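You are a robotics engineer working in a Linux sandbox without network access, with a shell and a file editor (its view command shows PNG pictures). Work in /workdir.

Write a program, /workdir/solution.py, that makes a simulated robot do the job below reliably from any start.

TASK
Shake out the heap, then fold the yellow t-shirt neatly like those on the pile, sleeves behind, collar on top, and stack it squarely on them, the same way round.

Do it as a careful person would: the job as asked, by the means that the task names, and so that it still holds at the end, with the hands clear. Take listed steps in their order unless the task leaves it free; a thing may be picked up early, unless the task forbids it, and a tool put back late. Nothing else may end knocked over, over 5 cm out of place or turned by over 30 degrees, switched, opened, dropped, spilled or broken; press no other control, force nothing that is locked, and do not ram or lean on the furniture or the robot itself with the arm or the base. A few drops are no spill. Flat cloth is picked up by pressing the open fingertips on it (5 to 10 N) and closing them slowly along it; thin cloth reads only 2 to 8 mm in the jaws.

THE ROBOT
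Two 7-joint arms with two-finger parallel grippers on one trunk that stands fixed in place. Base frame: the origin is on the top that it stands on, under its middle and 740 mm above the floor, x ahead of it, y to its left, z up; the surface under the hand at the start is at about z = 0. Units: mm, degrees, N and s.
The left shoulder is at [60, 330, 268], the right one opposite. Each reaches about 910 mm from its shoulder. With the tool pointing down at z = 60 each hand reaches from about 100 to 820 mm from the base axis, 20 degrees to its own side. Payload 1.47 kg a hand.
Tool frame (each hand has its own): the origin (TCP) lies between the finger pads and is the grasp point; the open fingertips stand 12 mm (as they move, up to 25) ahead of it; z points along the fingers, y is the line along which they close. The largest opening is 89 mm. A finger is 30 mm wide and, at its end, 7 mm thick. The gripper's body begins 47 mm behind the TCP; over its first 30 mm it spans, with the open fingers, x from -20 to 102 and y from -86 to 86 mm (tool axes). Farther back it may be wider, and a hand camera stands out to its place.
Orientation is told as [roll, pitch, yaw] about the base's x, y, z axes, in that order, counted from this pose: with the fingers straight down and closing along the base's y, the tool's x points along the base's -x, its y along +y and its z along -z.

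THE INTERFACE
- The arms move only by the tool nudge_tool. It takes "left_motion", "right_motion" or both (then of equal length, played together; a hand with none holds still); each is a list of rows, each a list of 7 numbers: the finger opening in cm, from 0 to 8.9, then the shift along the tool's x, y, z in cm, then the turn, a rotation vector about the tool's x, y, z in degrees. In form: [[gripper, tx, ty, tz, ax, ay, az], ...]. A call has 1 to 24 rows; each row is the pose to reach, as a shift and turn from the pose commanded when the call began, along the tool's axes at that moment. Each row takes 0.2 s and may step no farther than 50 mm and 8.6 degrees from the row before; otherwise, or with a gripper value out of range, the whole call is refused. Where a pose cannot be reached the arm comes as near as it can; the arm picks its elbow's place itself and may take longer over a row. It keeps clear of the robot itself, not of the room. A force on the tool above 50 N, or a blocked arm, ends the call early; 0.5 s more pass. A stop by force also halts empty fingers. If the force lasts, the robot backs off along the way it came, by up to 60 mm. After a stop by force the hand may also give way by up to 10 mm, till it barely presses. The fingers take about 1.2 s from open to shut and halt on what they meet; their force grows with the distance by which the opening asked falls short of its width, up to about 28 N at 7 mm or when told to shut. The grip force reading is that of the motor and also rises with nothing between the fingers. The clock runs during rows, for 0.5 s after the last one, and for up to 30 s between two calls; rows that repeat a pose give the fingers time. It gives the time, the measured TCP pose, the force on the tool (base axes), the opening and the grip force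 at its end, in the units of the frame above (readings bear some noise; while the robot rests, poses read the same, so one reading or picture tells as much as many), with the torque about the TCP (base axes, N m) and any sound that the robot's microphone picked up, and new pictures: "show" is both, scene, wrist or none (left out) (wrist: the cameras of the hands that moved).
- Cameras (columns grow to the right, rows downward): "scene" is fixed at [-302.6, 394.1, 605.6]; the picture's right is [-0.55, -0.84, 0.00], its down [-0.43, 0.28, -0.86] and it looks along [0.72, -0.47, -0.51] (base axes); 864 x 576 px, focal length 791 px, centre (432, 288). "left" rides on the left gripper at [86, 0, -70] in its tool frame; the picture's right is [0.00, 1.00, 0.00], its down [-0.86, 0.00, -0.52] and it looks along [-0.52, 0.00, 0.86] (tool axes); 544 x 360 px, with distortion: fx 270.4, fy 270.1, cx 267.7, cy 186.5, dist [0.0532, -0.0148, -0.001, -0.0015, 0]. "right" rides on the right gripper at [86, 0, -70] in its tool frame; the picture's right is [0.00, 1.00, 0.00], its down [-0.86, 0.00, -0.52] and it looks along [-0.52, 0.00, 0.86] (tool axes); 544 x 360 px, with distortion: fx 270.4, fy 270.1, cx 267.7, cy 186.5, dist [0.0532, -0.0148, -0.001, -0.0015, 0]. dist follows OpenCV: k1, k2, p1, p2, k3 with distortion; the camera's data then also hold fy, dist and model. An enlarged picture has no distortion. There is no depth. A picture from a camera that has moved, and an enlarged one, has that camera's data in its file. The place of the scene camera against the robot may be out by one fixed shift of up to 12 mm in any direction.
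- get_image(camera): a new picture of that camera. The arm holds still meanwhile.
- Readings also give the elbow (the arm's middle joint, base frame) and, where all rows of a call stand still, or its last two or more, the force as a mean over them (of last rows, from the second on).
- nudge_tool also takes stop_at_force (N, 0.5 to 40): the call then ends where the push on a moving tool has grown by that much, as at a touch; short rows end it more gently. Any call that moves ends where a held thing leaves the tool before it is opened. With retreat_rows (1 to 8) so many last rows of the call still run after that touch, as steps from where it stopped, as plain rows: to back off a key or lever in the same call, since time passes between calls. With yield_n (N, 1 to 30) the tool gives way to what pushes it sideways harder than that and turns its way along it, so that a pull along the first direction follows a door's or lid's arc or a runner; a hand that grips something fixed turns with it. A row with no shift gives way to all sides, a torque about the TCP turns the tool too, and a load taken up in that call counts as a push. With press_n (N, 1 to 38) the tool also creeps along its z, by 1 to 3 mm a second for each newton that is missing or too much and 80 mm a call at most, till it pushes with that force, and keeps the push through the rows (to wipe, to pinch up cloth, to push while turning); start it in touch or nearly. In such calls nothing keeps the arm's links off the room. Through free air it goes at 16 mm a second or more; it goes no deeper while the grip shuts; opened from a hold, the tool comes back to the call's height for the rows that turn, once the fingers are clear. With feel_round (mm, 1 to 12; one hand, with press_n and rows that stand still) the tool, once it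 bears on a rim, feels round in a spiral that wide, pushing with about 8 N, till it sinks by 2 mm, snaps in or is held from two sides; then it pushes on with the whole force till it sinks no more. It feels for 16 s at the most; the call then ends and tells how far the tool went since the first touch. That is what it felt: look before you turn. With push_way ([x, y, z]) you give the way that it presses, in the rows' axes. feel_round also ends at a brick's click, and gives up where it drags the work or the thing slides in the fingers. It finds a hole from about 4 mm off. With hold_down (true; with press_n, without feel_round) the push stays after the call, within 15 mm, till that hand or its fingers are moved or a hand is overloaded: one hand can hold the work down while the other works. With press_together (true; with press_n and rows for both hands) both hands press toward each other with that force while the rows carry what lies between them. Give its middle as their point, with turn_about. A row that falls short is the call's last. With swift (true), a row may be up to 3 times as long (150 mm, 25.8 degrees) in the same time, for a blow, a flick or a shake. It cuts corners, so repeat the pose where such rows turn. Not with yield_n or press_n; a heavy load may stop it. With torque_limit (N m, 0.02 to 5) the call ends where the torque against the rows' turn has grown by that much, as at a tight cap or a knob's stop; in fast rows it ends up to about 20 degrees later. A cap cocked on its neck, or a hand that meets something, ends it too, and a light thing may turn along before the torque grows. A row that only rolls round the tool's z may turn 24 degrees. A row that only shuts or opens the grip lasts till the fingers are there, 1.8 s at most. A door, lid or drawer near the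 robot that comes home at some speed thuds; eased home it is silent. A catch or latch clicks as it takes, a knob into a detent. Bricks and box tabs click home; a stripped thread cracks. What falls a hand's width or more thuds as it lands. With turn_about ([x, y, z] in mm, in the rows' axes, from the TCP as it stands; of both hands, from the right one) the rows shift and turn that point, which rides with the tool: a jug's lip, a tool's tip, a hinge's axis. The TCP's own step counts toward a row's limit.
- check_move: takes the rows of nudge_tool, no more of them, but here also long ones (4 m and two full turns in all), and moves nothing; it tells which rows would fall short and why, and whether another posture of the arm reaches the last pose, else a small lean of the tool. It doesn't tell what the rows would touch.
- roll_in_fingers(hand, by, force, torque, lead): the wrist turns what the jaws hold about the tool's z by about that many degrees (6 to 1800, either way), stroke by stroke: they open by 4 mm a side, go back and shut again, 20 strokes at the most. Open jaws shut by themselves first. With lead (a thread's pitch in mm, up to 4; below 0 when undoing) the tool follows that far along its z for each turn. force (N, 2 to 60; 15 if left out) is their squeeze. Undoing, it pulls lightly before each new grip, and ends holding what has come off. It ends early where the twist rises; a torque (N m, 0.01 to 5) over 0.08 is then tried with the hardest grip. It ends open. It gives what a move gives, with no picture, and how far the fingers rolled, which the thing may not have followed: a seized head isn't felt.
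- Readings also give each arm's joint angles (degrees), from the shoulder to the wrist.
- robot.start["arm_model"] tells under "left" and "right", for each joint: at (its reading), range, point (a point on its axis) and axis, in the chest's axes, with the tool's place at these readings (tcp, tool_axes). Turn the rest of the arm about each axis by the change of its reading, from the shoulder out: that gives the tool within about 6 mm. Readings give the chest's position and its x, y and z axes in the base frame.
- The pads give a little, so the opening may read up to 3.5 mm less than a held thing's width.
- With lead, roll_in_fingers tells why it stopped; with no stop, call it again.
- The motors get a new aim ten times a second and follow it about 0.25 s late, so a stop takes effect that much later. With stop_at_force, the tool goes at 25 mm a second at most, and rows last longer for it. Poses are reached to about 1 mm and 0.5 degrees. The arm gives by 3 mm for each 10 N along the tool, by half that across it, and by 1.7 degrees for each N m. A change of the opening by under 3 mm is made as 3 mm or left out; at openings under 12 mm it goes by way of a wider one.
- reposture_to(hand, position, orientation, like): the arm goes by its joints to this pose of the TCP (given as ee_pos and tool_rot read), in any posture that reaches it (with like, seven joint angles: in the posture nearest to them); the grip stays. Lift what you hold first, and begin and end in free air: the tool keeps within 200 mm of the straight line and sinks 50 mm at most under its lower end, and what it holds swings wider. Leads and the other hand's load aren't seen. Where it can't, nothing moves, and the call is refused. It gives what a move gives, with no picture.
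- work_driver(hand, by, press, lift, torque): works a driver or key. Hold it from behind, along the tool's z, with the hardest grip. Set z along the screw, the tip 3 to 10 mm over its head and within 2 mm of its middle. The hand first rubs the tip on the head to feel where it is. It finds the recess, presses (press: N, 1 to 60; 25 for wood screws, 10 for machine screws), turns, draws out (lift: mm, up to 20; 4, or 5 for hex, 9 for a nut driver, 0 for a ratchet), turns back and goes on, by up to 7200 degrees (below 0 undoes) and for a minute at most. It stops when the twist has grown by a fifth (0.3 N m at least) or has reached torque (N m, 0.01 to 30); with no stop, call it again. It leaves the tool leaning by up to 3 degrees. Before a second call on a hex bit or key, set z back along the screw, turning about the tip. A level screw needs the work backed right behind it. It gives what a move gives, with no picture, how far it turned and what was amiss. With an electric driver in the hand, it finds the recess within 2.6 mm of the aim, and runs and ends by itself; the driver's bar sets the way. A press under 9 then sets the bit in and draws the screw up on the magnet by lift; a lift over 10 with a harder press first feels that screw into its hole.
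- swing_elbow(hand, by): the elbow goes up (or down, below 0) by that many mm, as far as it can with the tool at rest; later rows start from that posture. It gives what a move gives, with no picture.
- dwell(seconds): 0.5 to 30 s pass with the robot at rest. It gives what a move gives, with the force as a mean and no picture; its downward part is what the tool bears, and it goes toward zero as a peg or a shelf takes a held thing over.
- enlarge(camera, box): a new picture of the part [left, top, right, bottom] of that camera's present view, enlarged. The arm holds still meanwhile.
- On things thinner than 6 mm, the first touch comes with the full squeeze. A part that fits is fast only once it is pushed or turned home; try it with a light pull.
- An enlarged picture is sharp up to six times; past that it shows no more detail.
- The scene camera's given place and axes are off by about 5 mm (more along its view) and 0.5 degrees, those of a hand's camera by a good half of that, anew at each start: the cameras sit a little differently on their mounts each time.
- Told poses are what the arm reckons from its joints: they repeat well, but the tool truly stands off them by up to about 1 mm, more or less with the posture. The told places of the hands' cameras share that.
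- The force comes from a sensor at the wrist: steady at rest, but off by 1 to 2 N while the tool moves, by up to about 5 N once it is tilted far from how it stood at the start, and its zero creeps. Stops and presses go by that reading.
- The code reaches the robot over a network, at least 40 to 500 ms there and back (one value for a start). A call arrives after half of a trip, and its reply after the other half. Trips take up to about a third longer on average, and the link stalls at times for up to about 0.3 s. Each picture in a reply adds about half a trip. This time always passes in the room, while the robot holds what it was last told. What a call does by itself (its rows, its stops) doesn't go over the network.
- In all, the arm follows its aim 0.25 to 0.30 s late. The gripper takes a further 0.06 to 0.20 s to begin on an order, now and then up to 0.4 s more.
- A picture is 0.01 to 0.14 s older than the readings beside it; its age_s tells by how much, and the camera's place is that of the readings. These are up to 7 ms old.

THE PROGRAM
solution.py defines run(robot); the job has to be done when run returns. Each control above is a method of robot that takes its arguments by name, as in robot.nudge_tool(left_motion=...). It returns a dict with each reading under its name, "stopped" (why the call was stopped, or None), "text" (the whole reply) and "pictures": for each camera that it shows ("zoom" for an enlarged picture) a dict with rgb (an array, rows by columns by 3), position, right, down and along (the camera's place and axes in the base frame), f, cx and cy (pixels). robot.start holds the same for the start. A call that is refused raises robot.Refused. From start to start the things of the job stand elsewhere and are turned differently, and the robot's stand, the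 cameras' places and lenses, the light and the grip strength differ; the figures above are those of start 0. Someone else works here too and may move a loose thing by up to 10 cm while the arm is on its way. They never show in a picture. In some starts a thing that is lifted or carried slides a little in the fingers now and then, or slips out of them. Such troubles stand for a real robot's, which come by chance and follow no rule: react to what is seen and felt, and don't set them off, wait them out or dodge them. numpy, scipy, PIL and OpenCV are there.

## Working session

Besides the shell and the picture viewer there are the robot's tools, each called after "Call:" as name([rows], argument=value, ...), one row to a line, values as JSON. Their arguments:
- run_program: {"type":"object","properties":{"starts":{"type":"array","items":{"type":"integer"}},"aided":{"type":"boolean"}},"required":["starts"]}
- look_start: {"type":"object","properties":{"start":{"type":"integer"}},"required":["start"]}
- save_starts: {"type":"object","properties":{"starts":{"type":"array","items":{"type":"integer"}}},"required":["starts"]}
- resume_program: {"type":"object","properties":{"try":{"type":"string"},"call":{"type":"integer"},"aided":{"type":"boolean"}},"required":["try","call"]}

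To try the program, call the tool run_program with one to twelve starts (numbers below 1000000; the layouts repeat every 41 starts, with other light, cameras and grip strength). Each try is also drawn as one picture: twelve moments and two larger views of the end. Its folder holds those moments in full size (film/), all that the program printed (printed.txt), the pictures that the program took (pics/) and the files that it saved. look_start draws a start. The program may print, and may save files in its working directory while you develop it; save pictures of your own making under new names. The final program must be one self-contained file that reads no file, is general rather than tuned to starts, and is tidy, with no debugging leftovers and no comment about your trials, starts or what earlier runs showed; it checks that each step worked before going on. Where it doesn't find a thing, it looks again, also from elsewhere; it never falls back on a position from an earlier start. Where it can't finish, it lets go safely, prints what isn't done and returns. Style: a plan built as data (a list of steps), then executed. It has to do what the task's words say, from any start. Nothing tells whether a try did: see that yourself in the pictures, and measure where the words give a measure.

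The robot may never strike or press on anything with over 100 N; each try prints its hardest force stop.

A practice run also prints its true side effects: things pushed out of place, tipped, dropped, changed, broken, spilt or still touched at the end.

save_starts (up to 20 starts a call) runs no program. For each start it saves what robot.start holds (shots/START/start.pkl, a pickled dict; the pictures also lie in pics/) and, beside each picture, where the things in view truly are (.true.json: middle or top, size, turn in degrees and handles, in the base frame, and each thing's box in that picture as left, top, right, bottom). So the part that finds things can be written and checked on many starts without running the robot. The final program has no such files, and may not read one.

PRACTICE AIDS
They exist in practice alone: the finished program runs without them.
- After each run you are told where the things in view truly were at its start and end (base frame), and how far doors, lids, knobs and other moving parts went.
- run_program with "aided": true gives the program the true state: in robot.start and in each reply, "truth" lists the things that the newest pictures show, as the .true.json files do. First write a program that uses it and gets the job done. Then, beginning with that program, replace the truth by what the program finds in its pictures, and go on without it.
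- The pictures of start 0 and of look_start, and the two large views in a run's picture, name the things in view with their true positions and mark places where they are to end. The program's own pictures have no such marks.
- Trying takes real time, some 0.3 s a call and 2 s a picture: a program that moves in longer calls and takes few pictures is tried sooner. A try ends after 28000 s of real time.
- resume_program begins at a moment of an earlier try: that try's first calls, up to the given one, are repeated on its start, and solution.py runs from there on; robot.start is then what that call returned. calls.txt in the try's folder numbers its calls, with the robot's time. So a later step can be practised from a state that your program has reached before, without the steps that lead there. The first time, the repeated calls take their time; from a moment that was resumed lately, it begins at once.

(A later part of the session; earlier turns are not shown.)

View /workdir/pics/b.jpg

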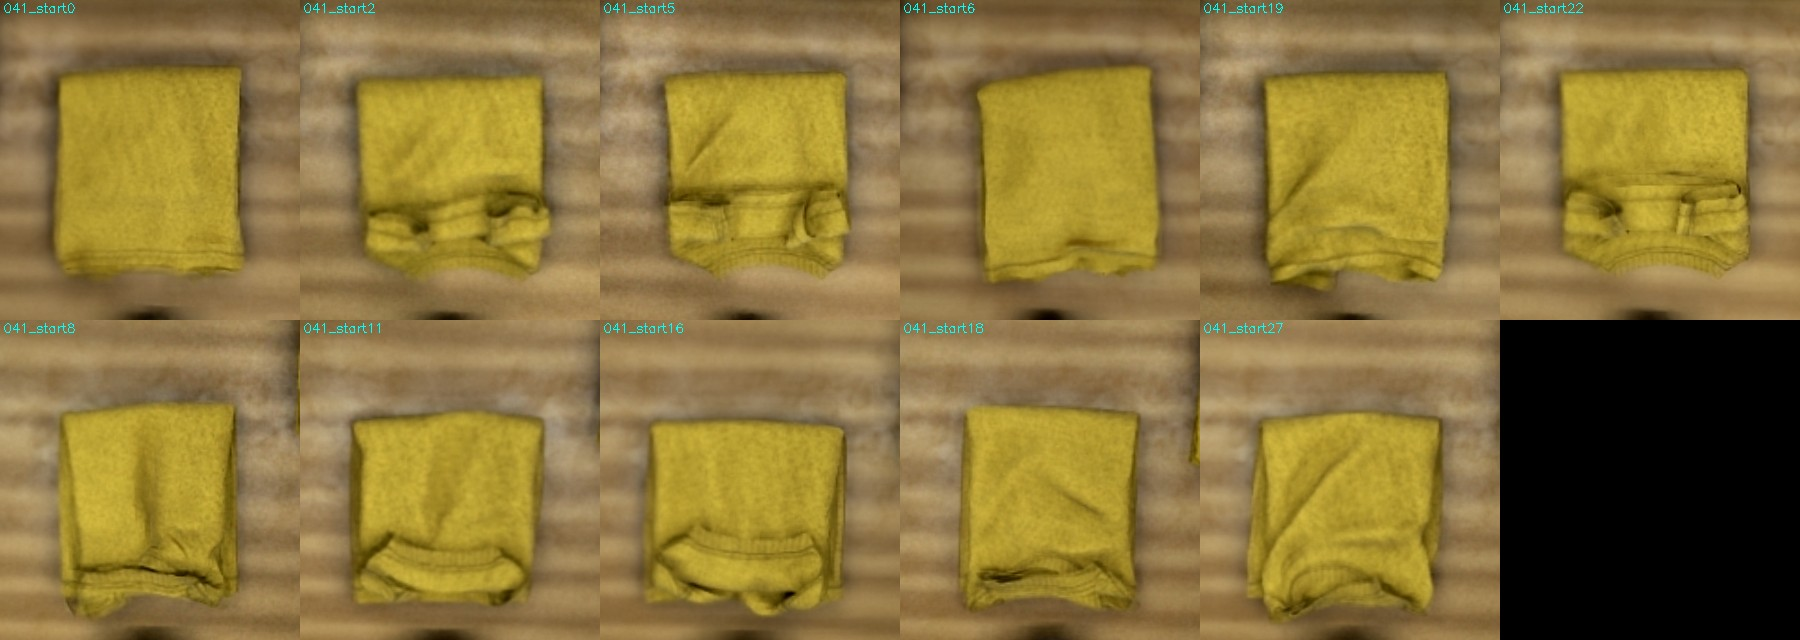

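View /workdir/pics/a.jpg

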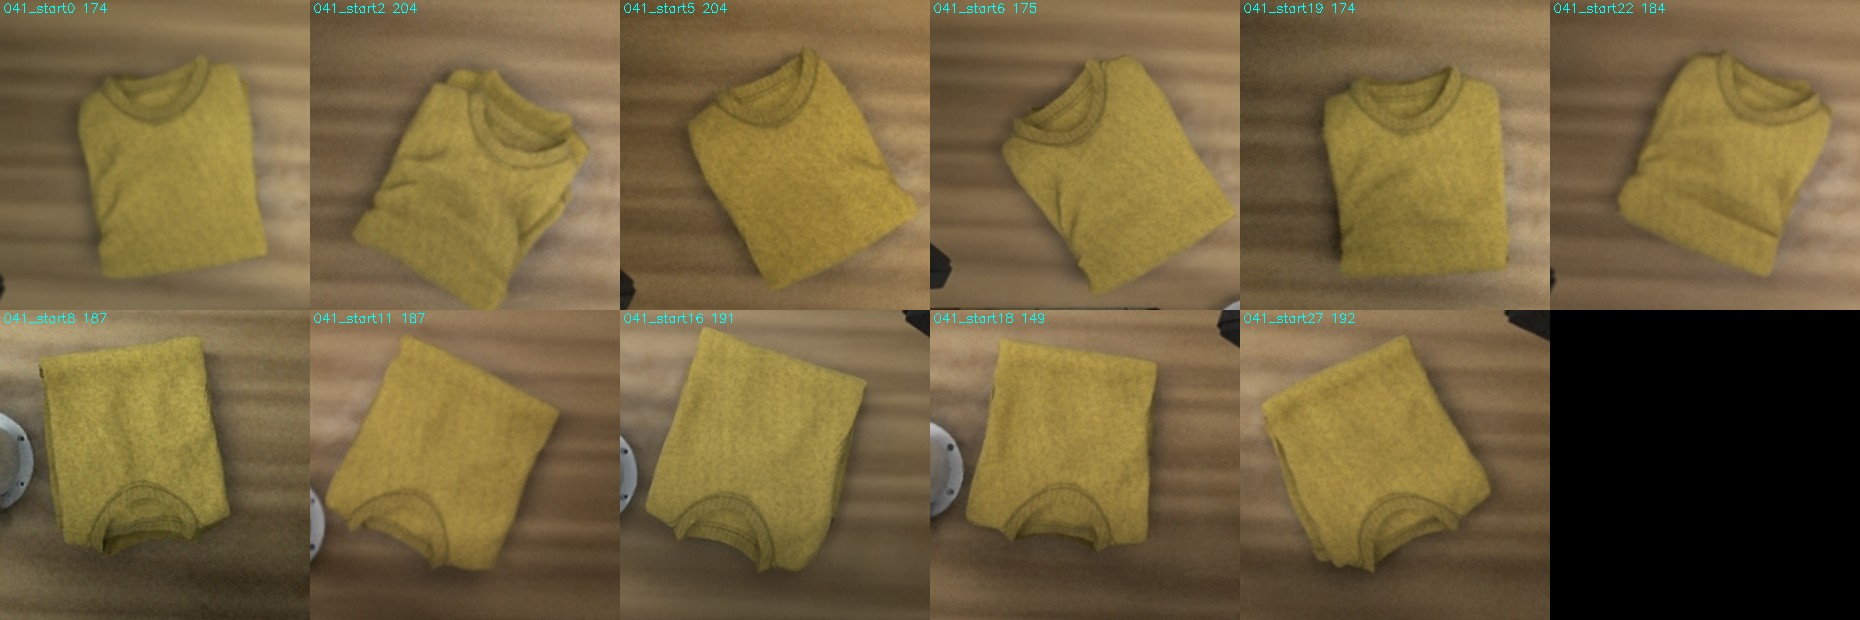

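```bash
cd /workdir && grep -E "=====|PRINT|PACKET|LEFT|why|STOP|HARDEST|PILE|BLOCK" runs/041_start9/log.txt | cut -c1-260 | sed -n '6,200p'; cat runs/041_start9/printed.txt | tail -5
```

```text
===== turn it face down
#54 [932s t=142.8] nudge {'stop_at_force': 2} STOP stopped in row 5 (left hand): the force on the tool changed by as much as was asked; the commanded pose now lies on the row's line, as far along as the tool got | l [310, 195, 410] [-4, 0, -91] F[-0.1, -1.9, -
===== fold one side in
===== fold the other side in
===== fold it in half
BLOCK [194.8, -1.2] -1.2 188.7 174.6
PRINT fold it in half: it has not come out right
BLOCK [192.5, -1.0] -0.9 193.0 175.2
LEFT False ['push the pile near', 'stack the shirt', 'push the pile back'] 3
===== push the pile near
BLOCK [111.8, -574.2] 347.1 217.6 173.7
PILE [111.8, -574.2] -12.9
BLOCK [215.3, -582.7] 354.3 215.7 174.0
PILE [215.3, -582.7] -5.7
BLOCK [335.1, -241.1] 354.8 213.6 170.1
PILE [335.1, -241.1] -5.2
BLOCK [192.5, -1.0] -0.9 193.0 175.2
PACKET True 193.0 175.2 95.9
===== stack the shirt
BLOCK [194.8, -1.5] -1.2 188.7 174.4
PACKET False 188.7 174.4 95.3
PRINT stack the shirt: the packet has come undone
BLOCK [192.5, -1.4] -1.0 193.5 175.3
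BLOCK [192.5, -1.4] -1.0 193.5 175.3
PACKET True 193.5 175.3 95.5
LEFT False ['stack the shirt', 'push the pile back'] 2
===== stack the shirt
BLOCK [194.8, -1.6] -1.2 188.7 174.9
PACKET False 188.7 174.9 95.2
PRINT stack the shirt: the packet has come undone
LEFT True ['push the pile back', 'shake out the heap', 'spread the shirt'] 10
===== push the pile back
BLOCK [335.3, -241.4] 355.0 213.0 170.3
PILE [335.3, -241.4] -5.0
BLOCK [200.6, -601.0] 344.6 215.6 172.2
PILE [200.6, -601.0] -15.4
BLOCK [112.0, -577.3] 348.1 216.0 172.5
PILE [112.0, -577.3] -11.9
===== shake out the heap
    why [(0, 'left', 'fixed', 11, [18, 7, 1], [119, 68, 26, 135, 0, 0, 44], [51, -12, 32, 169, 17, 22, 21])]
#166 [1733s t=394.8] nudge {'stop_at_force': 2} STOP stopped in row 2 (right hand): the force on the tool changed by as much as was asked; the commanded pose now lies on the row's line, as far along as the tool got | l [312, 126, 410] [0, 0, 89] F[-0.1, -5.5, 
#169 [1765s t=400.7] nudge  STOP stopped in row 7 (right hand): the arm was blocked (upper arm on something outside); the commanded pose is now the measured one | l [136, 122, 393] [5, 0, 89] F[0.0, -3.0, -0.6] w6.8 e-47 j53,-46,6,126,9,102,-32 | r [140, -121,
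    HARDEST ['hardest press of base, trunk or arm so far: 52 N']
PRINT shake out the heap: stopped in row 7 (right hand): the arm was blocked (upper arm on something outside); the commanded pose is now the measured one
LEFT False ['spread the shirt', 'turn it face down', 'fold one side in'] 8
===== spread the shirt
PRINT spread the shirt: it has not come out right
LEFT False ['spread the shirt', 'turn it face down', 'fold one side in'] 8
===== spread the shirt
    why [(0, 'right', 'fixed', 11, [13, 0, 1], [89, -128, 28, -93, 0, 6, 40], [64, -23, 26, 176, 19, 32, -16]), (0, 'arms', 15, [11, 0, 0], [[108, 124, 113, 87, 0, -4, 40], [89, -128, 113, -93, 0, 6, 40]])]
PRINT spread the shirt: it has not come out right
LEFT True ['shake out the heap', 'spread the shirt', 'turn it face down'] 9
===== shake out the heap
#211 [2129s t=492.8] nudge {'stop_at_force': 2} STOP stopped in row 8 (left hand): the force on the tool changed by as much as was asked; the commanded pose now lies on the row's line, as far along as the tool got | l [309, 201, 409] [5, 0, 88] F[0.0, -1.9, -0
===== spread the shirt
PRINT spread the shirt: it has not come out right
LEFT True ['shake out the heap', 'spread the shirt', 'turn it face down'] 9
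===== shake out the heap
    why [(0, 'left', 'rear', -2, [19, 13], [151, 161, 177, 116, 5, -5, 0], [48, -54, 11, 165, 10, 76, -13])]
PRINT shake out the heap: out of reach
LEFT False ['spread the shirt', 'turn it face down', 'fold one side in'] 8
===== spread the shirt
    why [(0, 'left', 'rear', 8, [17, 13], [161, 135, 189, 90, 0, -5, 0], [49, -50, 14, 161, 9, 72, -35])]
PRINT spread the shirt: it has not come out right
LEFT False ['spread the shirt', 'turn it face down', 'fold one side in'] 8
===== spread the shirt
    why [(0, 'left', 'fixed', 13, [13, 0, 1], [95, 135, 28, 89, 0, -6, 40], [62, -25, 27, 178, 20, 33, -23]), (0, 'right', 'fixed', 10, [13, 0, 1], [88, -137, 29, -91, 0, 8, 40], [65, -24, 25, 177, 17, 35, -17])]
PRINT spread the shirt: it has not come out right
LEFT True ['shake out the heap', 'spread the shirt', 'turn it face down'] 9
===== shake out the heap
#273 [2570s t=627.3] nudge {'stop_at_force': 2} STOP stopped in row 5 (left hand): the force on the tool changed by as much as was asked; the commanded pose now lies on the row's line, as far along as the tool got | l [311, 247, 409] [8, 0, 90] F[0.0, -2.7, -0
PRINT shake out the heap: it has not come out right
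LEFT False ['shake out the heap', 'spread the shirt', 'turn it face down'] 9
===== shake out the heap
#289 [2718s t=667.7] nudge {'stop_at_force': 2} STOP stopped in row 6 (left hand): the force on the tool changed by as much as was asked; the commanded pose now lies on the row's line, as far along as the tool got | l [310, 167, 410] [3, 0, 90] F[-0.1, -2.4, -
PRINT shake out the heap: it has not come out right
LEFT True ['shake out the heap', 'spread the shirt', 'turn it face down'] 9
===== shake out the heap
#306 [2844s t=705.7] nudge {'stop_at_force': 2} STOP stopped in row 5 (right hand): the force on the tool changed by as much as was asked; the commanded pose now lies on the row's line, as far along as the tool got | l [310, 197, 410] [4, 0, 91] F[0.3, -2.9, -
===== spread the shirt
===== turn it face down
#341 [3183s t=797.8] nudge {'stop_at_force': 2} STOP stopped in row 8 (left hand): the force on the tool changed by as much as was asked; the commanded pose now lies on the row's line, as far along as the tool got | l [309, 216, 409] [-6, 0, -90] F[-0.1, -2.6,
===== fold one side in
===== fold the other side in
===== fold it in half
BLOCK [187.6, -3.2] -0.9 187.8 176.1
PRINT fold it in half: it has not come out right
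BLOCK [185.3, -3.7] -1.0 192.3 177.4
LEFT False ['push the pile near', 'stack the shirt', 'push the pile back'] 3
===== push the pile near
BLOCK [111.7, -577.0] 348.1 216.2 172.8
PILE [111.7, -577.0] -11.9
BLOCK [212.4, -588.1] 352.4 214.6 172.1
PILE [212.4, -588.1] -7.6
BLOCK [335.5, -244.1] 352.7 212.4 169.9
PILE [335.5, -244.1] -7.3
BLOCK [185.3, -3.7] -1.0 192.3 177.4
PACKET True 192.3 177.4 95.4
===== stack the shirt
BLOCK [187.7, -3.6] -1.2 187.9 176.2
PACKET False 187.9 176.2 95.1
PRINT stack the shirt: the packet has come undone
BLOCK [185.3, -3.7] -0.9 192.3 177.5
BLOCK [185.3, -3.7] -0.9 192.3 177.5
PACKET True 192.3 177.5 95.2
LEFT False ['stack the shirt', 'push the pile back'] 2
===== push the pile back
BLOCK [335.6, -244.2] 352.6 212.4 169.9
PILE [335.6, -244.2] -7.4
BLOCK [165.7, -612.0] 333.9 215.6 172.5
PILE [165.7, -612.0] -26.1
BLOCK [109.4, -581.8] 346.2 215.5 172.6
PILE [109.4, -581.8] -13.8
PRINT Not done: stack the shirt
shake out the heap: it has not come out right
shake out the heap: it has not come out right
fold it in half: it has not come out right
stack the shirt: the packet has come undone
Not done: stack the shirt
```

View /workdir/runs/041_start22/film.png

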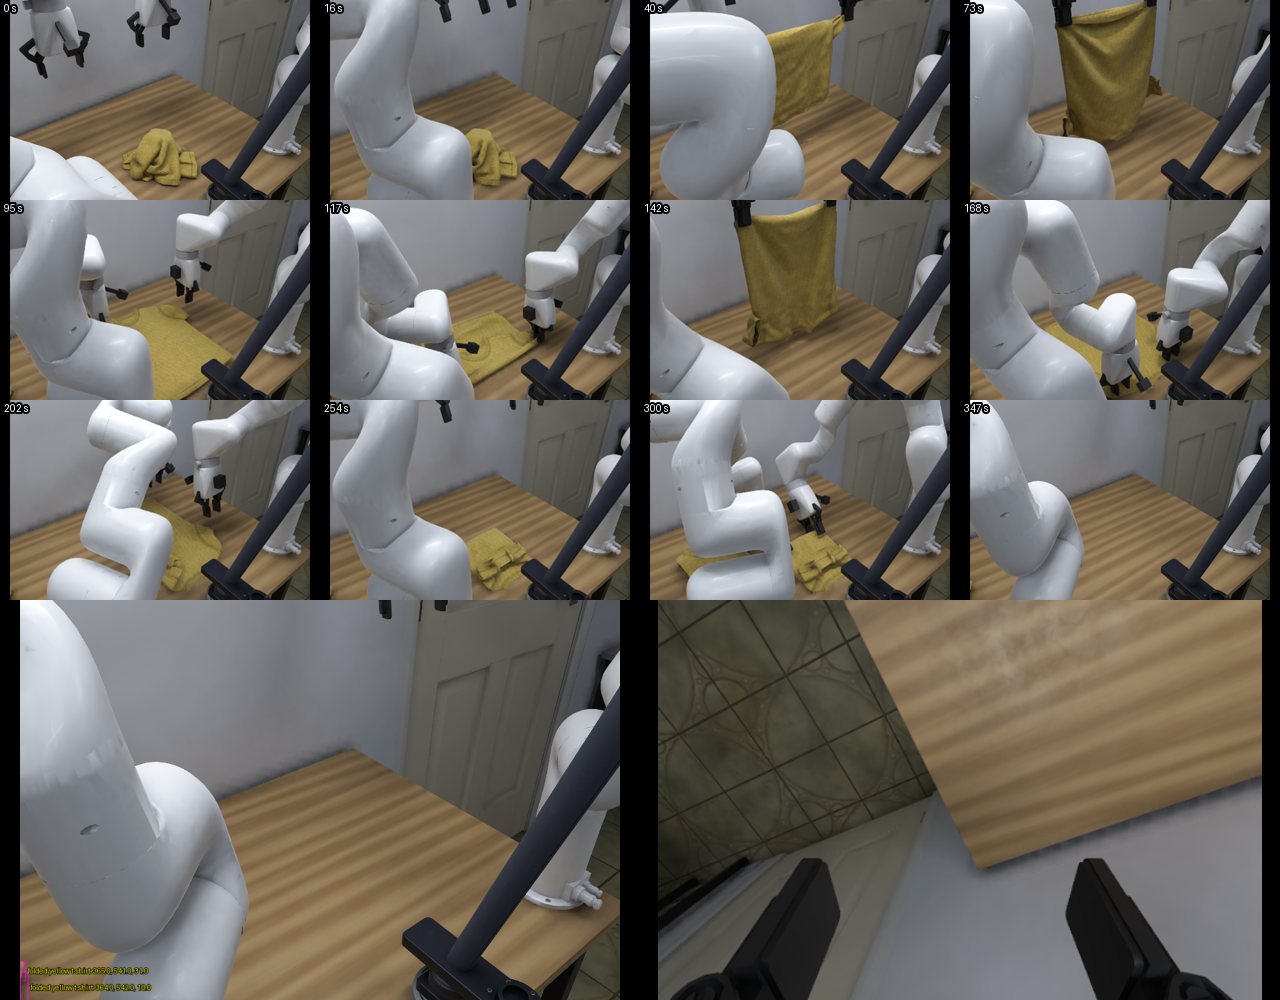

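```bash
cd /workdir; wc -l src/*.py dev/*.py; cat dev/build.sh; cat src/f_folder.py
```

```text
   280 src/a_arms.py
   102 src/b_vision.py
   100 src/c_shapes.py
   199 src/d_hands.py
   215 src/e_pile.py
   208 src/f_folder.py
   294 src/g_job.py
    10 dev/aid1.py
    83 dev/base0.py
    12 dev/calib.py
    20 dev/calib2.py
    12 dev/chroma.py
    84 dev/dbg.py
    32 dev/dbg2.py
   193 dev/e1.py
    61 dev/e2.py
   135 dev/e3.py
    59 dev/e4.py
    44 dev/e5.py
    71 dev/e6.py
    61 dev/e7.py
    35 dev/e_pinch.py
     6 dev/edit.py
    16 dev/ends.py
    19 dev/faces.py
    10 dev/faces2.py
    52 dev/fake.py
    36 dev/hem1.py
     8 dev/hem2.py
     9 dev/hemview.py
    36 dev/kin.py
    13 dev/lane.py
    11 dev/looks.py
    22 dev/off.py
     5 dev/only_pile.py
    35 dev/ortho.py
    11 dev/p1.py
     8 dev/pv.py
    11 dev/rgbview.py
    14 dev/roomview.py
    11 dev/seq.py
     9 dev/sheet.py
    52 dev/sim.py
    25 dev/skew.py
    24 dev/stage.py
    33 dev/stagemap.py
    14 dev/strips.py
     9 dev/sv.py
    10 dev/t1.py
    11 dev/t2.py
    21 dev/t3.py
    19 dev/t4.py
    32 dev/top.py
    14 dev/trial.py
     8 dev/v1.py
    20 dev/why.py
  2944 total
cd /workdir; cat src/[a-y]_*.py dev/dbg.py dev/dbg2.py dev/aid1.py "$@" > solution.py; python -c "import ast;ast.parse(open('solution.py').read())"; rm -rf /tmp/ticket_*; date


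HANG_X = 310
SLEEVE_HANG, HEM_HANG = 410, 465

Flap = namedtuple("Flap", "edge crease landing")
Bite = namedtuple("Bite", "opening inset surface")
Lay = namedtuple("Lay", "start end high low lean")

SLEEVE_LAYS = {1: Lay((110, 0), (480, 0), 375, 33, 0), -1: Lay((530, 0), (180, 0), 375, 33, 0)}
HEM_LAYS = {1: Lay((145, 0), (522, 0), 440, 50, 20), -1: Lay((511, 0), (116, 0), 440, 50, 20)}
SIDE_BITE, END_BITE = Bite(40, 12, 3), Bite(60, 20, 6)


def abreast(twists, middle, z, half, line=90, lean=(0, 0)):
    """Both hands holding the shirt, on a line that runs from the right one to the left one."""
    return {hand: eased(hand, Pose.at(np.add(middle, SIDE[hand] * half * heading(line)), z, twists[hand] + line, lean))
            for hand in HANDS}


def in_turn(*stations):
    return {hand: [station[hand] for station in stations] for hand in HANDS}


def lowering(twists, lay, half, line=90):
    """The stations at which a hanging shirt is drawn out on the table, the wrists leaning back over it at the end."""
    run = np.subtract(lay.end, lay.start)
    back = -lay.lean * unit(run)
    return [abreast(twists, lay.start, lay.high + 15, half, line),
            *(abreast(twists, lay.start + 0.96 * share * run, lay.high + (lay.low + 9 - lay.high) * share, half, line,
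                      back * max(2 * share - 1, 0)) for share in np.linspace(0, 1, 5)),
            abreast(twists, lay.end, lay.low, half, line, back)]


class Folder(Mover):
    """Shakes, lays, folds and carries the shirt with both hands."""

    def lifting(self, spots, closing, opening, slide=(0, 0)):
        """The stations of a pinch at these spots and just above it, and the hands' turn against their line."""
        pinches = {hand: self.pinch_pose(hand, spots[hand], closing, opening) for hand in HANDS}
        lifted = {hand: eased(hand, pose.but(xy=pose.xy + slide, z=110, grip=0)) for hand, pose in pinches.items()}
        line = wrap(angle_of(spots["left"] - spots["right"]), 90)
        return [pinches, lifted], {hand: pose.yaw - line for hand, pose in pinches.items()}

    def hang(self, spots, closing, opening, z, half, slide=(0, 0)):
        """Lifts the shirt by two spots till it hangs freely between the hands; returns their turn against their line."""
        stations, twists = self.lifting(spots, closing, opening, slide)
        ways = self.approach([in_turn(*stations, abreast(twists, (HANG_X, 0), z, half))])
        self.pinch({hand: way[0] for hand, way in ways.items()}, opening, slide)
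        self.move({hand: way[1:] for hand, way in ways.items()})
        self.check_hold(HANDS)
        return {hand: way[-1].yaw - 90 for hand, way in ways.items()}

    def shake_and_lay(self, twists, z, half, lay):
        """Shakes the hanging shirt and draws it out on the table."""
        hold = dict(self.pose)
        strokes = [(30, -50), (-30, 30), (30, -50), (-30, 30), (0, 0), (0, 0)]
        self.move({hand: [hold[hand].but(x=HANG_X + ahead, y=SIDE[hand] * half, z=z + up) for ahead, up in strokes]
                   for hand in HANDS}, step=140, swift=True)
        ways = in_turn(*lowering(twists, lay, half))
        if self.room(ways) < AMPLE_ROOM:
            for hand in HANDS:
                self.raise_elbow(hand)
        self.move(ways, step=35)
        self.check_hold(HANDS)
        self.release()

    def shake_by_sleeves(self, patch, tips, direction):
        """Hangs the shirt taut between these tips, shakes it and lays it away from the robot (1) or toward it (-1)."""
        span = tips["left"] - tips["right"]
        spots = {hand: patch.inward(tips[hand], 24) for hand in HANDS}
        twists = self.hang(spots, across(span), 44, SLEEVE_HANG, max(125, np.linalg.norm(span) / 2 - 35))
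        self.play(self.divide(in_turn(abreast(twists, (HANG_X, 0), SLEEVE_HANG, 270)), 10, 7), stop_at_force=2)
        half = (self.pose["left"].y - self.pose["right"].y) / 2 - 5
        self.shake_and_lay(twists, SLEEVE_HANG, half, SLEEVE_LAYS[direction])

    def shake_by_hem(self, patch, direction):
        """Hangs the shirt by its hem, which lies in that direction along x, and lays it flat with the hem there again."""
        toward = np.array([direction, 0.0])
        corners = hem_corners(patch, toward)
        hem = unit(corners["left"] - corners["right"])
        inward = across(hem) * -np.sign(across(hem) @ toward)
        spots = {hand: patch.edge(corners[hand] - 22 * SIDE[hand] * hem + 60 * inward, -inward) + 15 * inward
                 for hand in HANDS}
        half = np.linalg.norm(spots["left"] - spots["right"]) / 2
        twists = self.hang(spots, inward, 40, HEM_HANG, half, slide=20 * inward)
        self.shake_and_lay(twists, HEM_HANG, half + 2, HEM_LAYS[direction])

    def turn_by_sleeves(self, patch, tips):
        """Lays the shirt down a quarter turn round; returns where each hand has left its sleeve."""
        spots = {hand: patch.inward(tips[hand], 24) for hand in HANDS}
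        stations, twists = self.lifting(spots, across(tips["left"] - tips["right"]), 44)
        plans = []
        for side in (1, -1):
            lay = Lay((HANG_X + 10, -150 * side), (HANG_X, 100 * side), 340, 33, 0)
            plans.append(in_turn(*stations, abreast(twists, (HANG_X + 10, 0), 370, 165),
                                 abreast(twists, (HANG_X + 10, -75 * side), 370, 165, 90 + 45 * side),
                                 *lowering(twists, lay, 165, 90 + 90 * side)))
        ways = self.approach(plans)
        self.pinch({hand: way[0] for hand, way in ways.items()}, 44)
        self.move({hand: way[1:] for hand, way in ways.items()}, step=35)
        self.check_hold(HANDS)
        self.release()
        return {hand: way[-1].xy for hand, way in ways.items()}

    def drag(self, spots, shift):
        """Draws the cloth along the table under the fingertips, which unrolls its trailing edge."""
        opening = 30
        ends = [{hand: self.pinch_pose(hand, spots[hand] + shift, heading(SIDE[hand] * line), opening) for hand in HANDS}
                for line in (90, 45, 135, 0)]
        ways = self.approach([{hand: [pose.but(xy=pose.xy - shift), pose] for hand, pose in poses.items()} for poses in ends])
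        self.press({hand: way[0] for hand, way in ways.items()}, [(share * shift, opening) for share in np.linspace(0, 1, 7)])
        self.release(opening)

    def fold(self, flaps, way, bite, draw=0):
        """Pinches two places on an edge, draws the cloth back that far and carries them that way over their creases."""
        opening, inset, surface = bite
        sweep = 35
        slide = way * opening / 2

        def arc(hand, flap, splay):
            spot = flap.edge + inset * way
            first = self.pinch_pose(hand, spot, way, opening, surface)
            poses = [self.touching(spot, surface, first.yaw, first.lean + splay, opening)]
            radius = (flap.crease - spot - slide) @ way
            for share in np.linspace(0, 1, 7):
                xy = spot + slide + way * (radius * (1 - np.cos(np.pi * share)) - draw)
                z = surface + share * (flap.landing - surface) + (0.8 * radius + 6) * np.sin(np.pi * share)
                poses.append(self.touching(xy, z, first.yaw, eased(hand, self.touching(xy, z, first.yaw, splay)).lean))
            return poses + [self.hover(hand, poses[-1].but(xy=poses[-1].xy + sweep * way, grip=36))]

        apart = across(way) * np.sign(across(way) @ (flaps[0].edge - flaps[1].edge))
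        orders = sorted((HANDS, HANDS[::-1]), key=lambda hands: -SIDE[hands[0]] * (apart[1] - apart[0] * way[1]))
        ways = self.approach([{hand: arc(hand, flap, sign * splay * apart) for hand, flap, sign in zip(hands, flaps, (1, -1))}
                              for hands in orders for splay in (0, 12)])
        self.pinch({hand: poses[0] for hand, poses in ways.items()}, opening, slide)
        self.move({hand: poses[1 if draw else 2:-1] for hand, poses in ways.items()}, step=25)
        self.check_hold(HANDS)
        self.release(36, sweep * way)

    def carry(self, patch, packet, pile, top):
        """Scoops up the packet by its fold, lets it hang and lays it on the pile, the fold coming down last."""
        lean, opening, depth = 45, 50, 22
        half, out = packet.width / 2 - 24, packet.along
        length = max(packet.length - 2 - 6 * (pile.along @ out), 215)
        turn = wrap(pile.angle - packet.angle, 0, 180)
        fold, high = packet.place(packet.length / 2), top + length + 30
        end = pile.place(length / 2 - 22 + 3 * (pile.along @ out), 4)
        start = end - pile.along * (length + 12)

        def way(hand):
            def at(middle, z, turned=turn, lean=0):
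                ahead = heading(packet.angle + turned)
                xy, yaw = middle + SIDE[hand] * (half + 3) * across(ahead), packet.angle + turned - 90
                pose = self.touching(xy, z, yaw, lean * ahead + 5 * SIDE[hand] * across(ahead))
                return self.touching(xy, z, yaw, eased(hand, pose).lean)

            under = patch.edge(packet.place(0, SIDE[hand] * half), out) - out * (depth + opening / 2 * np.cos(np.radians(lean)))
            scoop = self.touching(under, 2, packet.angle - 90, lean * out + 5 * SIDE[hand] * across(out), opening)
            rise = [at(fold - 20 * out, 45, 0, lean), at(fold - 40 * out, 0.7 * length, 0, 30), at(fold - 30 * out, high, 0, 18)]
            fall = [at(start + (end - start) * share, top + 14 + (length - 14) * (1 - share) * (1 + 0.3 * share))
                    for share in np.linspace(0, 1, 7)]
            off = fall[-1].but(xy=fall[-1].xy + 12 * pile.along, grip=34)
            return [scoop, *rise, at(start, high), *fall, off.raised(20), eased(hand, off.raised(100))]

        ways = self.approach([{hand: way(hand) for hand in HANDS}], breaks=[4])
        before = {hand: poses[0].but(xy=poses[0].xy + (depth + 12) * out) for hand, poses in ways.items()}
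        self.move({hand: [pose.raised(60), pose.raised(20), pose] for hand, pose in before.items()})
        self.move({hand: poses[:1] for hand, poses in ways.items()}, step=10)
        self.move({hand: [pose.but(grip=0)] for hand, pose in self.pose.items()})
        self.check_hold(HANDS)
        self.move({hand: poses[1:4] for hand, poses in ways.items()}, step=25)
        for hand in HANDS:
            self.raise_elbow(hand)
        self.check_hold(HANDS)
        self.move({hand: poses[4:-2] for hand, poses in ways.items()}, step=25)
        self.check_hold(HANDS)
        self.move({hand: [pose.but(grip=34)] for hand, pose in self.pose.items()})
        self.move({hand: poses[-2:] for hand, poses in ways.items()}, step=20)

    def gather(self, spot, side):
        """Lifts the cloth at this spot with one hand and draws it out across the bench, coming from that side."""
        hand = "left" if spot[1] > 0 else "right"
        self.stand_aside(OTHER[hand])
        plans = []
        for closing in heading(np.arange(0, 180, 45)).T:
            pinch = self.pinch_pose(hand, spot, closing, 44)
            places = [(*spot, 200), (HANG_X, 0, 450), (420, 110 * side, 400), (220, -30 * side, 50)]
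            plans.append({hand: [pinch, *(eased(hand, Pose(*place, pinch.yaw, 0, 0, 0)) for place in places)]})
        way = self.approach(plans)[hand]
        self.play(self.divide({hand: way[:1]}, 10, 7), stop_at_force=3)
        self.pinch({hand: self.pose[hand]}, 44)
        self.move({hand: way[1:]}, step=35)
        self.check_hold([hand])
        self.release()

    def let_go(self):
        """Puts down over the table whatever the hands hold, opens them and lifts them."""
        holding = [hand for hand in HANDS if not self.pose[hand].grip]
        shift = np.array([HANG_X, 0]) - np.mean([pose.xy for pose in self.pose.values()], axis=0)
        over = {hand: eased(hand, pose.but(xy=pose.xy + shift, lean=(0, 0))) for hand, pose in self.pose.items()}
        stages = [lambda: {hand: [pose.but(grip=max(pose.grip, 45))] for hand, pose in self.pose.items()},
                  lambda: {hand: [eased(hand, pose.but(z=max(pose.z, 160)))] for hand, pose in self.pose.items()}]
        if any(self.pose[hand].z > 110 for hand in holding):
            stages.insert(0, lambda: {hand: [pose, eased(hand, pose.but(z=60))] for hand, pose in over.items()})
        for stage in stages:
            with suppress(Setback, self.robot.Refused):
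                self.move(stage())
```

```bash
cd /workdir; cat src/g_job.py
```

```text
BENCH = Grid((20, 620), (-390, 390), 1.5)
ROOM = Grid((-150, 620), (-800, 800), 4)
LOOKOUTS = ((330, 110), (260, 200), (400, 280))
PILE_TOP, STACK_TOP, PILE_SIZE = 42, 62, {"length": 217, "width": 176}
STAGE_SLACK, HOME_SLACK = (45, 25, 9), (24, 24, 12)
NEAREST_X, HALF_FOLD_X = 90, 312
MOST_PUSHES, MOST_SETBACKS = 6, 14


def lookout(hand, place=LOOKOUTS[0]):
    return Pose.at((place[0], SIDE[hand] * place[1]), 440, 0, (26, 0), OPEN)


def by_hands(tips):
    return dict(zip(HANDS, sorted(tips, key=lambda tip: -tip[1])))


class Job:
    """The steps of the job, and the checks that tell whether each has worked."""

    def __init__(self, robot):
        self.hands = Folder(robot)
        self.shirt = self.frame = self.packet = self.stack = None
        self.pile = self.pile_hand = self.home = self.lane = None
        self.hem_side, self.last_corner = -1, None

    def photos(self, place):
        hands = self.hands
        for hand in HANDS:
            if abs(hands.pose[hand].y) > 350 or abs(hands.joints(hand)[0] - SHOULDER_TURN) > 110:
                hands.swing(hand, lookout(hand), hands.upright(hand, lookout(hand), SHOULDER_TURN))
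        hands.go_to({hand: lookout(hand, place) for hand in HANDS}, show="wrist")
        photos = [Photo(hands.reply["pictures"][hand]) for hand in HANDS]
        hands.square_elbows()
        return photos

    def look(self, z=3):
        """Finds the shirt on the table, from other places too if need be; it stays None if there is none."""
        self.shirt = None
        for place in LOOKOUTS:
            view = TopView(self.photos(place), BENCH, z)
            view.cloth &= ~BENCH.fill(self.pile.outline(25))
            patches = [Patch(view, mask) for mask in view.patches(12000)]
            if patches:
                self.shirt = min(patches, key=lambda patch: abs(patch.middle[1]))
                return
        raise Setback("the shirt is not to be seen")

    def pile_patch(self, place, z):
        """The pile from straight above, from a second and a third place if it does not show whole."""
        for shift in ((0, 0), (50, 30), (-40, -30)):
            view = self.hands.view_from_above(self.pile_hand, place + shift, z)
            patch = min((Patch(view, mask) for mask in view.patches(15000)), default=None,
                        key=lambda patch: np.linalg.norm(patch.middle - place))
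            if patch and patch.area > 30000 and np.linalg.norm(patch.middle - place) < 70:
                return patch
            place = patch.middle if patch else place
        raise Setback("the pile is not to be seen")

    def look_at_pile(self):
        patch = self.pile_patch(self.pile.middle, STACK_TOP if self.stack else PILE_TOP)
        block = block_around(patch, self.pile.angle)
        self.pile = (block.moved_like(self.stack.block, self.stack.pile) if self.stack else block)._replace(**PILE_SIZE)

    def find_pile(self):
        for place in LOOKOUTS:
            view = TopView(self.photos(place), ROOM, PILE_TOP)
            middles = [ROOM.places(mask).mean(0) for mask in view.patches(8000)]
            if len(middles) > 1:
                middle = max(middles, key=lambda middle: abs(middle[1]))
                self.pile_hand = "left" if middle[1] > 0 else "right"
                patch = self.pile_patch(middle, PILE_TOP)
                block = block_around(patch)
                near, far = collar_lines(patch, block)
                self.pile = block._replace(angle=block.angle + 180 * (far > near), **PILE_SIZE)
                self.lane = table_end(patch) - 55
                return

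    def pile_is_known(self):
        return self.pile is not None

    @property
    def collar_side(self):
        """The end along x at which the collar of the open shirt has to lie, to end up like the pile's."""
        return 1 if self.pile.along[0] > 0 else -1

    def shake_out(self):
        """Shakes the shirt by its farthest tips; where that has not opened it, by the corners that hung lowest."""
        self.look()
        ends = self.shirt.far_ends()
        if self.lies_flat():
            ends = list(self.sleeve_tips().values())
        elif self.last_corner is not None:
            ends = self.shirt.tip(self.last_corner - self.shirt.middle, self.last_corner), self.shirt.tip((-1, 0))
        self.last_corner = None
        self.hands.shake_by_sleeves(self.shirt, by_hands(ends), 1)
        self.hem_side, self.last_corner = -1, self.hands.pose["left" if ends[1][1] > ends[0][1] else "right"].xy
        self.look()

    def hem_shows(self):
        corners = hem_corners(self.shirt, np.array([self.hem_side, 0.0]))
        return 265 < np.linalg.norm(corners["left"] - corners["right"]) < 350

    def spread(self):
        """Hangs the shirt by its hem and lays it flat; a far hem is then unrolled by drawing the shirt near."""
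        self.last_corner = None
        self.hands.shake_by_hem(self.shirt, self.hem_side)
        self.look()
        near = self.shirt.tip((-1, 0))[0]
        spots = [(near + 55, self.shirt.middle[1] + side * 105) for side in (1, -1)]
        if self.hem_side > 0 and near > NEAREST_X + 15 and self.shirt.depth(spots).min() > 5:
            self.hands.drag(by_hands(np.array(spots)), np.array([NEAREST_X - near, 0]))
            self.look()

    def lies_flat(self, folded_sides=(), slack=7):
        frame, misses = fit_outline(self.shirt, folded_sides, (90 + 90 * self.collar_side,) if folded_sides else (0, 180))
        if misses.mean() > slack or misses.max() > 4.5 * slack:
            return False
        self.frame = frame
        return True

    def sleeve_tips(self):
        return by_hands(self.shirt.tip(side * self.frame.side, self.frame.place(130, side * 200)) for side in (1, -1))

    def shows_front(self):
        return front_neckline(self.shirt, self.frame) > 0.018

    def turn(self):
        """Lays the open shirt smooth and face down, with its collar at the right end."""
        if self.lies_turned():
            return
        face_up, collar_right = self.shows_front(), self.frame.along[0] * self.collar_side < 0
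        tips = self.sleeve_tips()
        if collar_right == face_up:
            left_at = self.hands.turn_by_sleeves(self.shirt, tips)
            self.look()
            tips = {OTHER[hand]: self.shirt.tip(left_at[hand] - left_at[OTHER[hand]], left_at[hand]) for hand in HANDS}
        if face_up or not collar_right:
            self.hands.shake_by_sleeves(self.shirt, tips, self.collar_side)
            self.look()
        self.hem_side = -self.collar_side
        if self.hem_shows():
            self.spread()

    def lies_turned(self):
        return self.lies_flat(slack=4.6) and self.frame.along[0] * self.collar_side < 0 and not self.shows_front()

    def fold_side(self, side, sleeve_landing):
        frame, outward = self.frame, side * self.frame.side
        sleeve = np.clip(frame.local(self.shirt.tip(outward, frame.place(130, side * 200)))[0], 90, 150) - 15
        flaps = [Flap(self.shirt.edge(frame.place(u), outward), frame.place(u, side * (PACKET_HALF_WIDTH + bend)), landing)
                 for u, bend, landing in ((sleeve, 9, sleeve_landing), (SHIRT_LENGTH - 28, 6, 14))]
        self.hands.fold(flaps, -outward, SIDE_BITE)
        self.look(8)

    def fold_in_half(self):
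        """Folds the far end over toward the robot, so that the collar's half has the packet's length."""
        frame = self.frame
        way = frame.along * self.collar_side
        crease = frame.place(frame.local(self.shirt.tip(-frame.along))[0] + PACKET_LENGTH + 5 + 3 * self.collar_side)
        flaps = [Flap(self.shirt.edge(frame.place(200, v), -way), crease, 26) for v in (70, -70)]
        self.hands.fold(flaps, way, END_BITE, np.clip(HALF_FOLD_X - crease[0], 0, 60))
        self.look(22)

    def is_packet(self):
        packet = self.packet = block_around(self.shirt, 0)
        return (190 < packet.length < 250 and abs(packet.width - 2 * PACKET_HALF_WIDTH) < 22
                and self.shirt.area > 0.82 * packet.length * packet.width)

    def stage(self):
        side = SIDE[self.pile_hand]
        return self.pile._replace(middle=np.multiply(STAGE, [1, side]), angle=wrap(3 * side, self.pile.angle, 180))

    def push_pile(self, goal, slack):
        """Pushes the pile toward a goal, looking after each push, till it is there or no push would help."""
        for _ in range(MOST_PUSHES):
            trip = Trip(goal, slack, max(self.lane, self.home.middle[0] + 15), not self.stack)
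            end = self.pile.off(goal, slack) > 1 and self.hands.push(self.pile_hand, self.pile, trip)
            if not end:
                return
            self.pile = end
            self.look_at_pile()

    def push_pile_near(self):
        self.look_at_pile()
        self.home = self.home or self.pile
        self.push_pile(self.stage(), STAGE_SLACK)

    def both_are_ready(self):
        return self.pile.off(self.stage(), STAGE_SLACK) < NEAR_ENOUGH and self.is_packet()

    def stack_packet(self):
        self.look(22)
        if not self.is_packet():
            raise Setback("the packet has come undone")
        self.hands.carry(self.shirt, self.packet, self.pile, PILE_TOP)
        self.look_at_stack()

    def look_at_stack(self):
        patch = self.pile_patch(self.pile.middle, STACK_TOP)
        self.stack = Stack(block_around(patch, self.pile.angle), self.pile, self.pile.gap_to(patch.rim.T).max())

    def is_stacked(self):
        return self.stack is not None and self.stack.overhang < 32

    def push_pile_back(self):
        self.look_at_pile()
        self.push_pile(self.home, HOME_SLACK)

    def pile_is_home(self):
        return self.home is None or self.pile.off(self.home, HOME_SLACK) < NEAR_ENOUGH

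    def survey(self):
        """Looks for the shirt on the table, and else on the pile."""
        with suppress(Setback, self.hands.robot.Refused):
            if not self.is_stacked():
                self.look(8)
        with suppress(Setback, self.hands.robot.Refused):
            if not (self.shirt or self.stack or self.pile_is_home()):
                self.look_at_stack()

    def gather(self):
        """Takes the shirt up wherever it lies, from the pile too, and lays it across the bench."""
        spot = self.shirt.places[self.shirt.depth(self.shirt.places).argmax()] if self.shirt else self.pile.middle
        self.stack = self.last_corner = None
        self.hands.gather(spot, -SIDE[self.pile_hand])
        self.look()

    def lies_clear(self):
        return self.pile.gap_to(self.shirt.rim.T).min() > 35


Step = namedtuple("Step", "name action check")

PUSH_NEAR = Step("push the pile near", Job.push_pile_near, Job.both_are_ready)
PUT_BACK = Step("push the pile back", Job.push_pile_back, Job.pile_is_home)
GATHER = Step("gather the shirt up", Job.gather, Job.lies_clear)
FOLD = [
    Step("shake out the heap", Job.shake_out, Job.hem_shows),
    Step("spread the shirt", Job.spread, Job.lies_flat),
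    Step("turn it face down", Job.turn, Job.lies_turned),
    Step("fold one side in", partial(Job.fold_side, side=1, sleeve_landing=16), partial(Job.lies_flat, folded_sides=(1,))),
    Step("fold the other side in", partial(Job.fold_side, side=-1, sleeve_landing=28),
         partial(Job.lies_flat, folded_sides=(1, -1))),
    Step("fold it in half", Job.fold_in_half, Job.is_packet),
    PUSH_NEAR,
    Step("stack the shirt", Job.stack_packet, Job.is_stacked),
]
PLAN = [Step("find the pile", Job.find_pile, Job.pile_is_known), *FOLD, PUT_BACK]


def attempt(job, step):
    """Does a step and tells whether it has worked; if not, the hands are left empty."""
    try:
        step.action(job)
        if step.check(job):
            return True
        print(f"{step.name}: it has not come out right")
    except (Setback, job.hands.robot.Refused) as setback:
        print(f"{step.name}: {setback}")
        job.hands.let_go()
    return False


def steps_left(job, failed, stuck):
    """The plan from here on, by a fresh look at how far the job has come; when stuck, the folding begins anew."""
    if not job.pile_is_known():
        return PLAN
    job.survey()
    if job.is_stacked():
        return [PUT_BACK]
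    tried = FOLD[:FOLD.index(failed) + 1] if job.shirt and failed in FOLD and not stuck else []
    done = max((number for number, step in enumerate(tried, 1) if step.check(job)), default=0)
    if PUSH_NEAR in FOLD[done + 1:] and not job.pile_is_home():
        return [*([] if job.shirt and job.lies_clear() else [GATHER]), PUT_BACK, *PLAN[1:]]
    if failed is FOLD[0] and stuck and job.shirt and job.last_corner is None:
        return [GATHER, *PLAN[1:]]
    return PLAN[1 + done:]


def run(robot):
    job, steps, failures = Job(robot), PLAN, [None]
    while steps and len(failures) <= MOST_SETBACKS:
        if attempt(job, steps[0]):
            steps = steps[1:]
        else:
            failures.append(steps[0])
            steps = steps_left(job, steps[0], failures[-1] is failures[-2])
    if job.pile_is_home() or attempt(job, PUT_BACK):
        steps = [step for step in steps if step is not PUT_BACK]
    for step in steps:
        print("Not done:", step.name)
```

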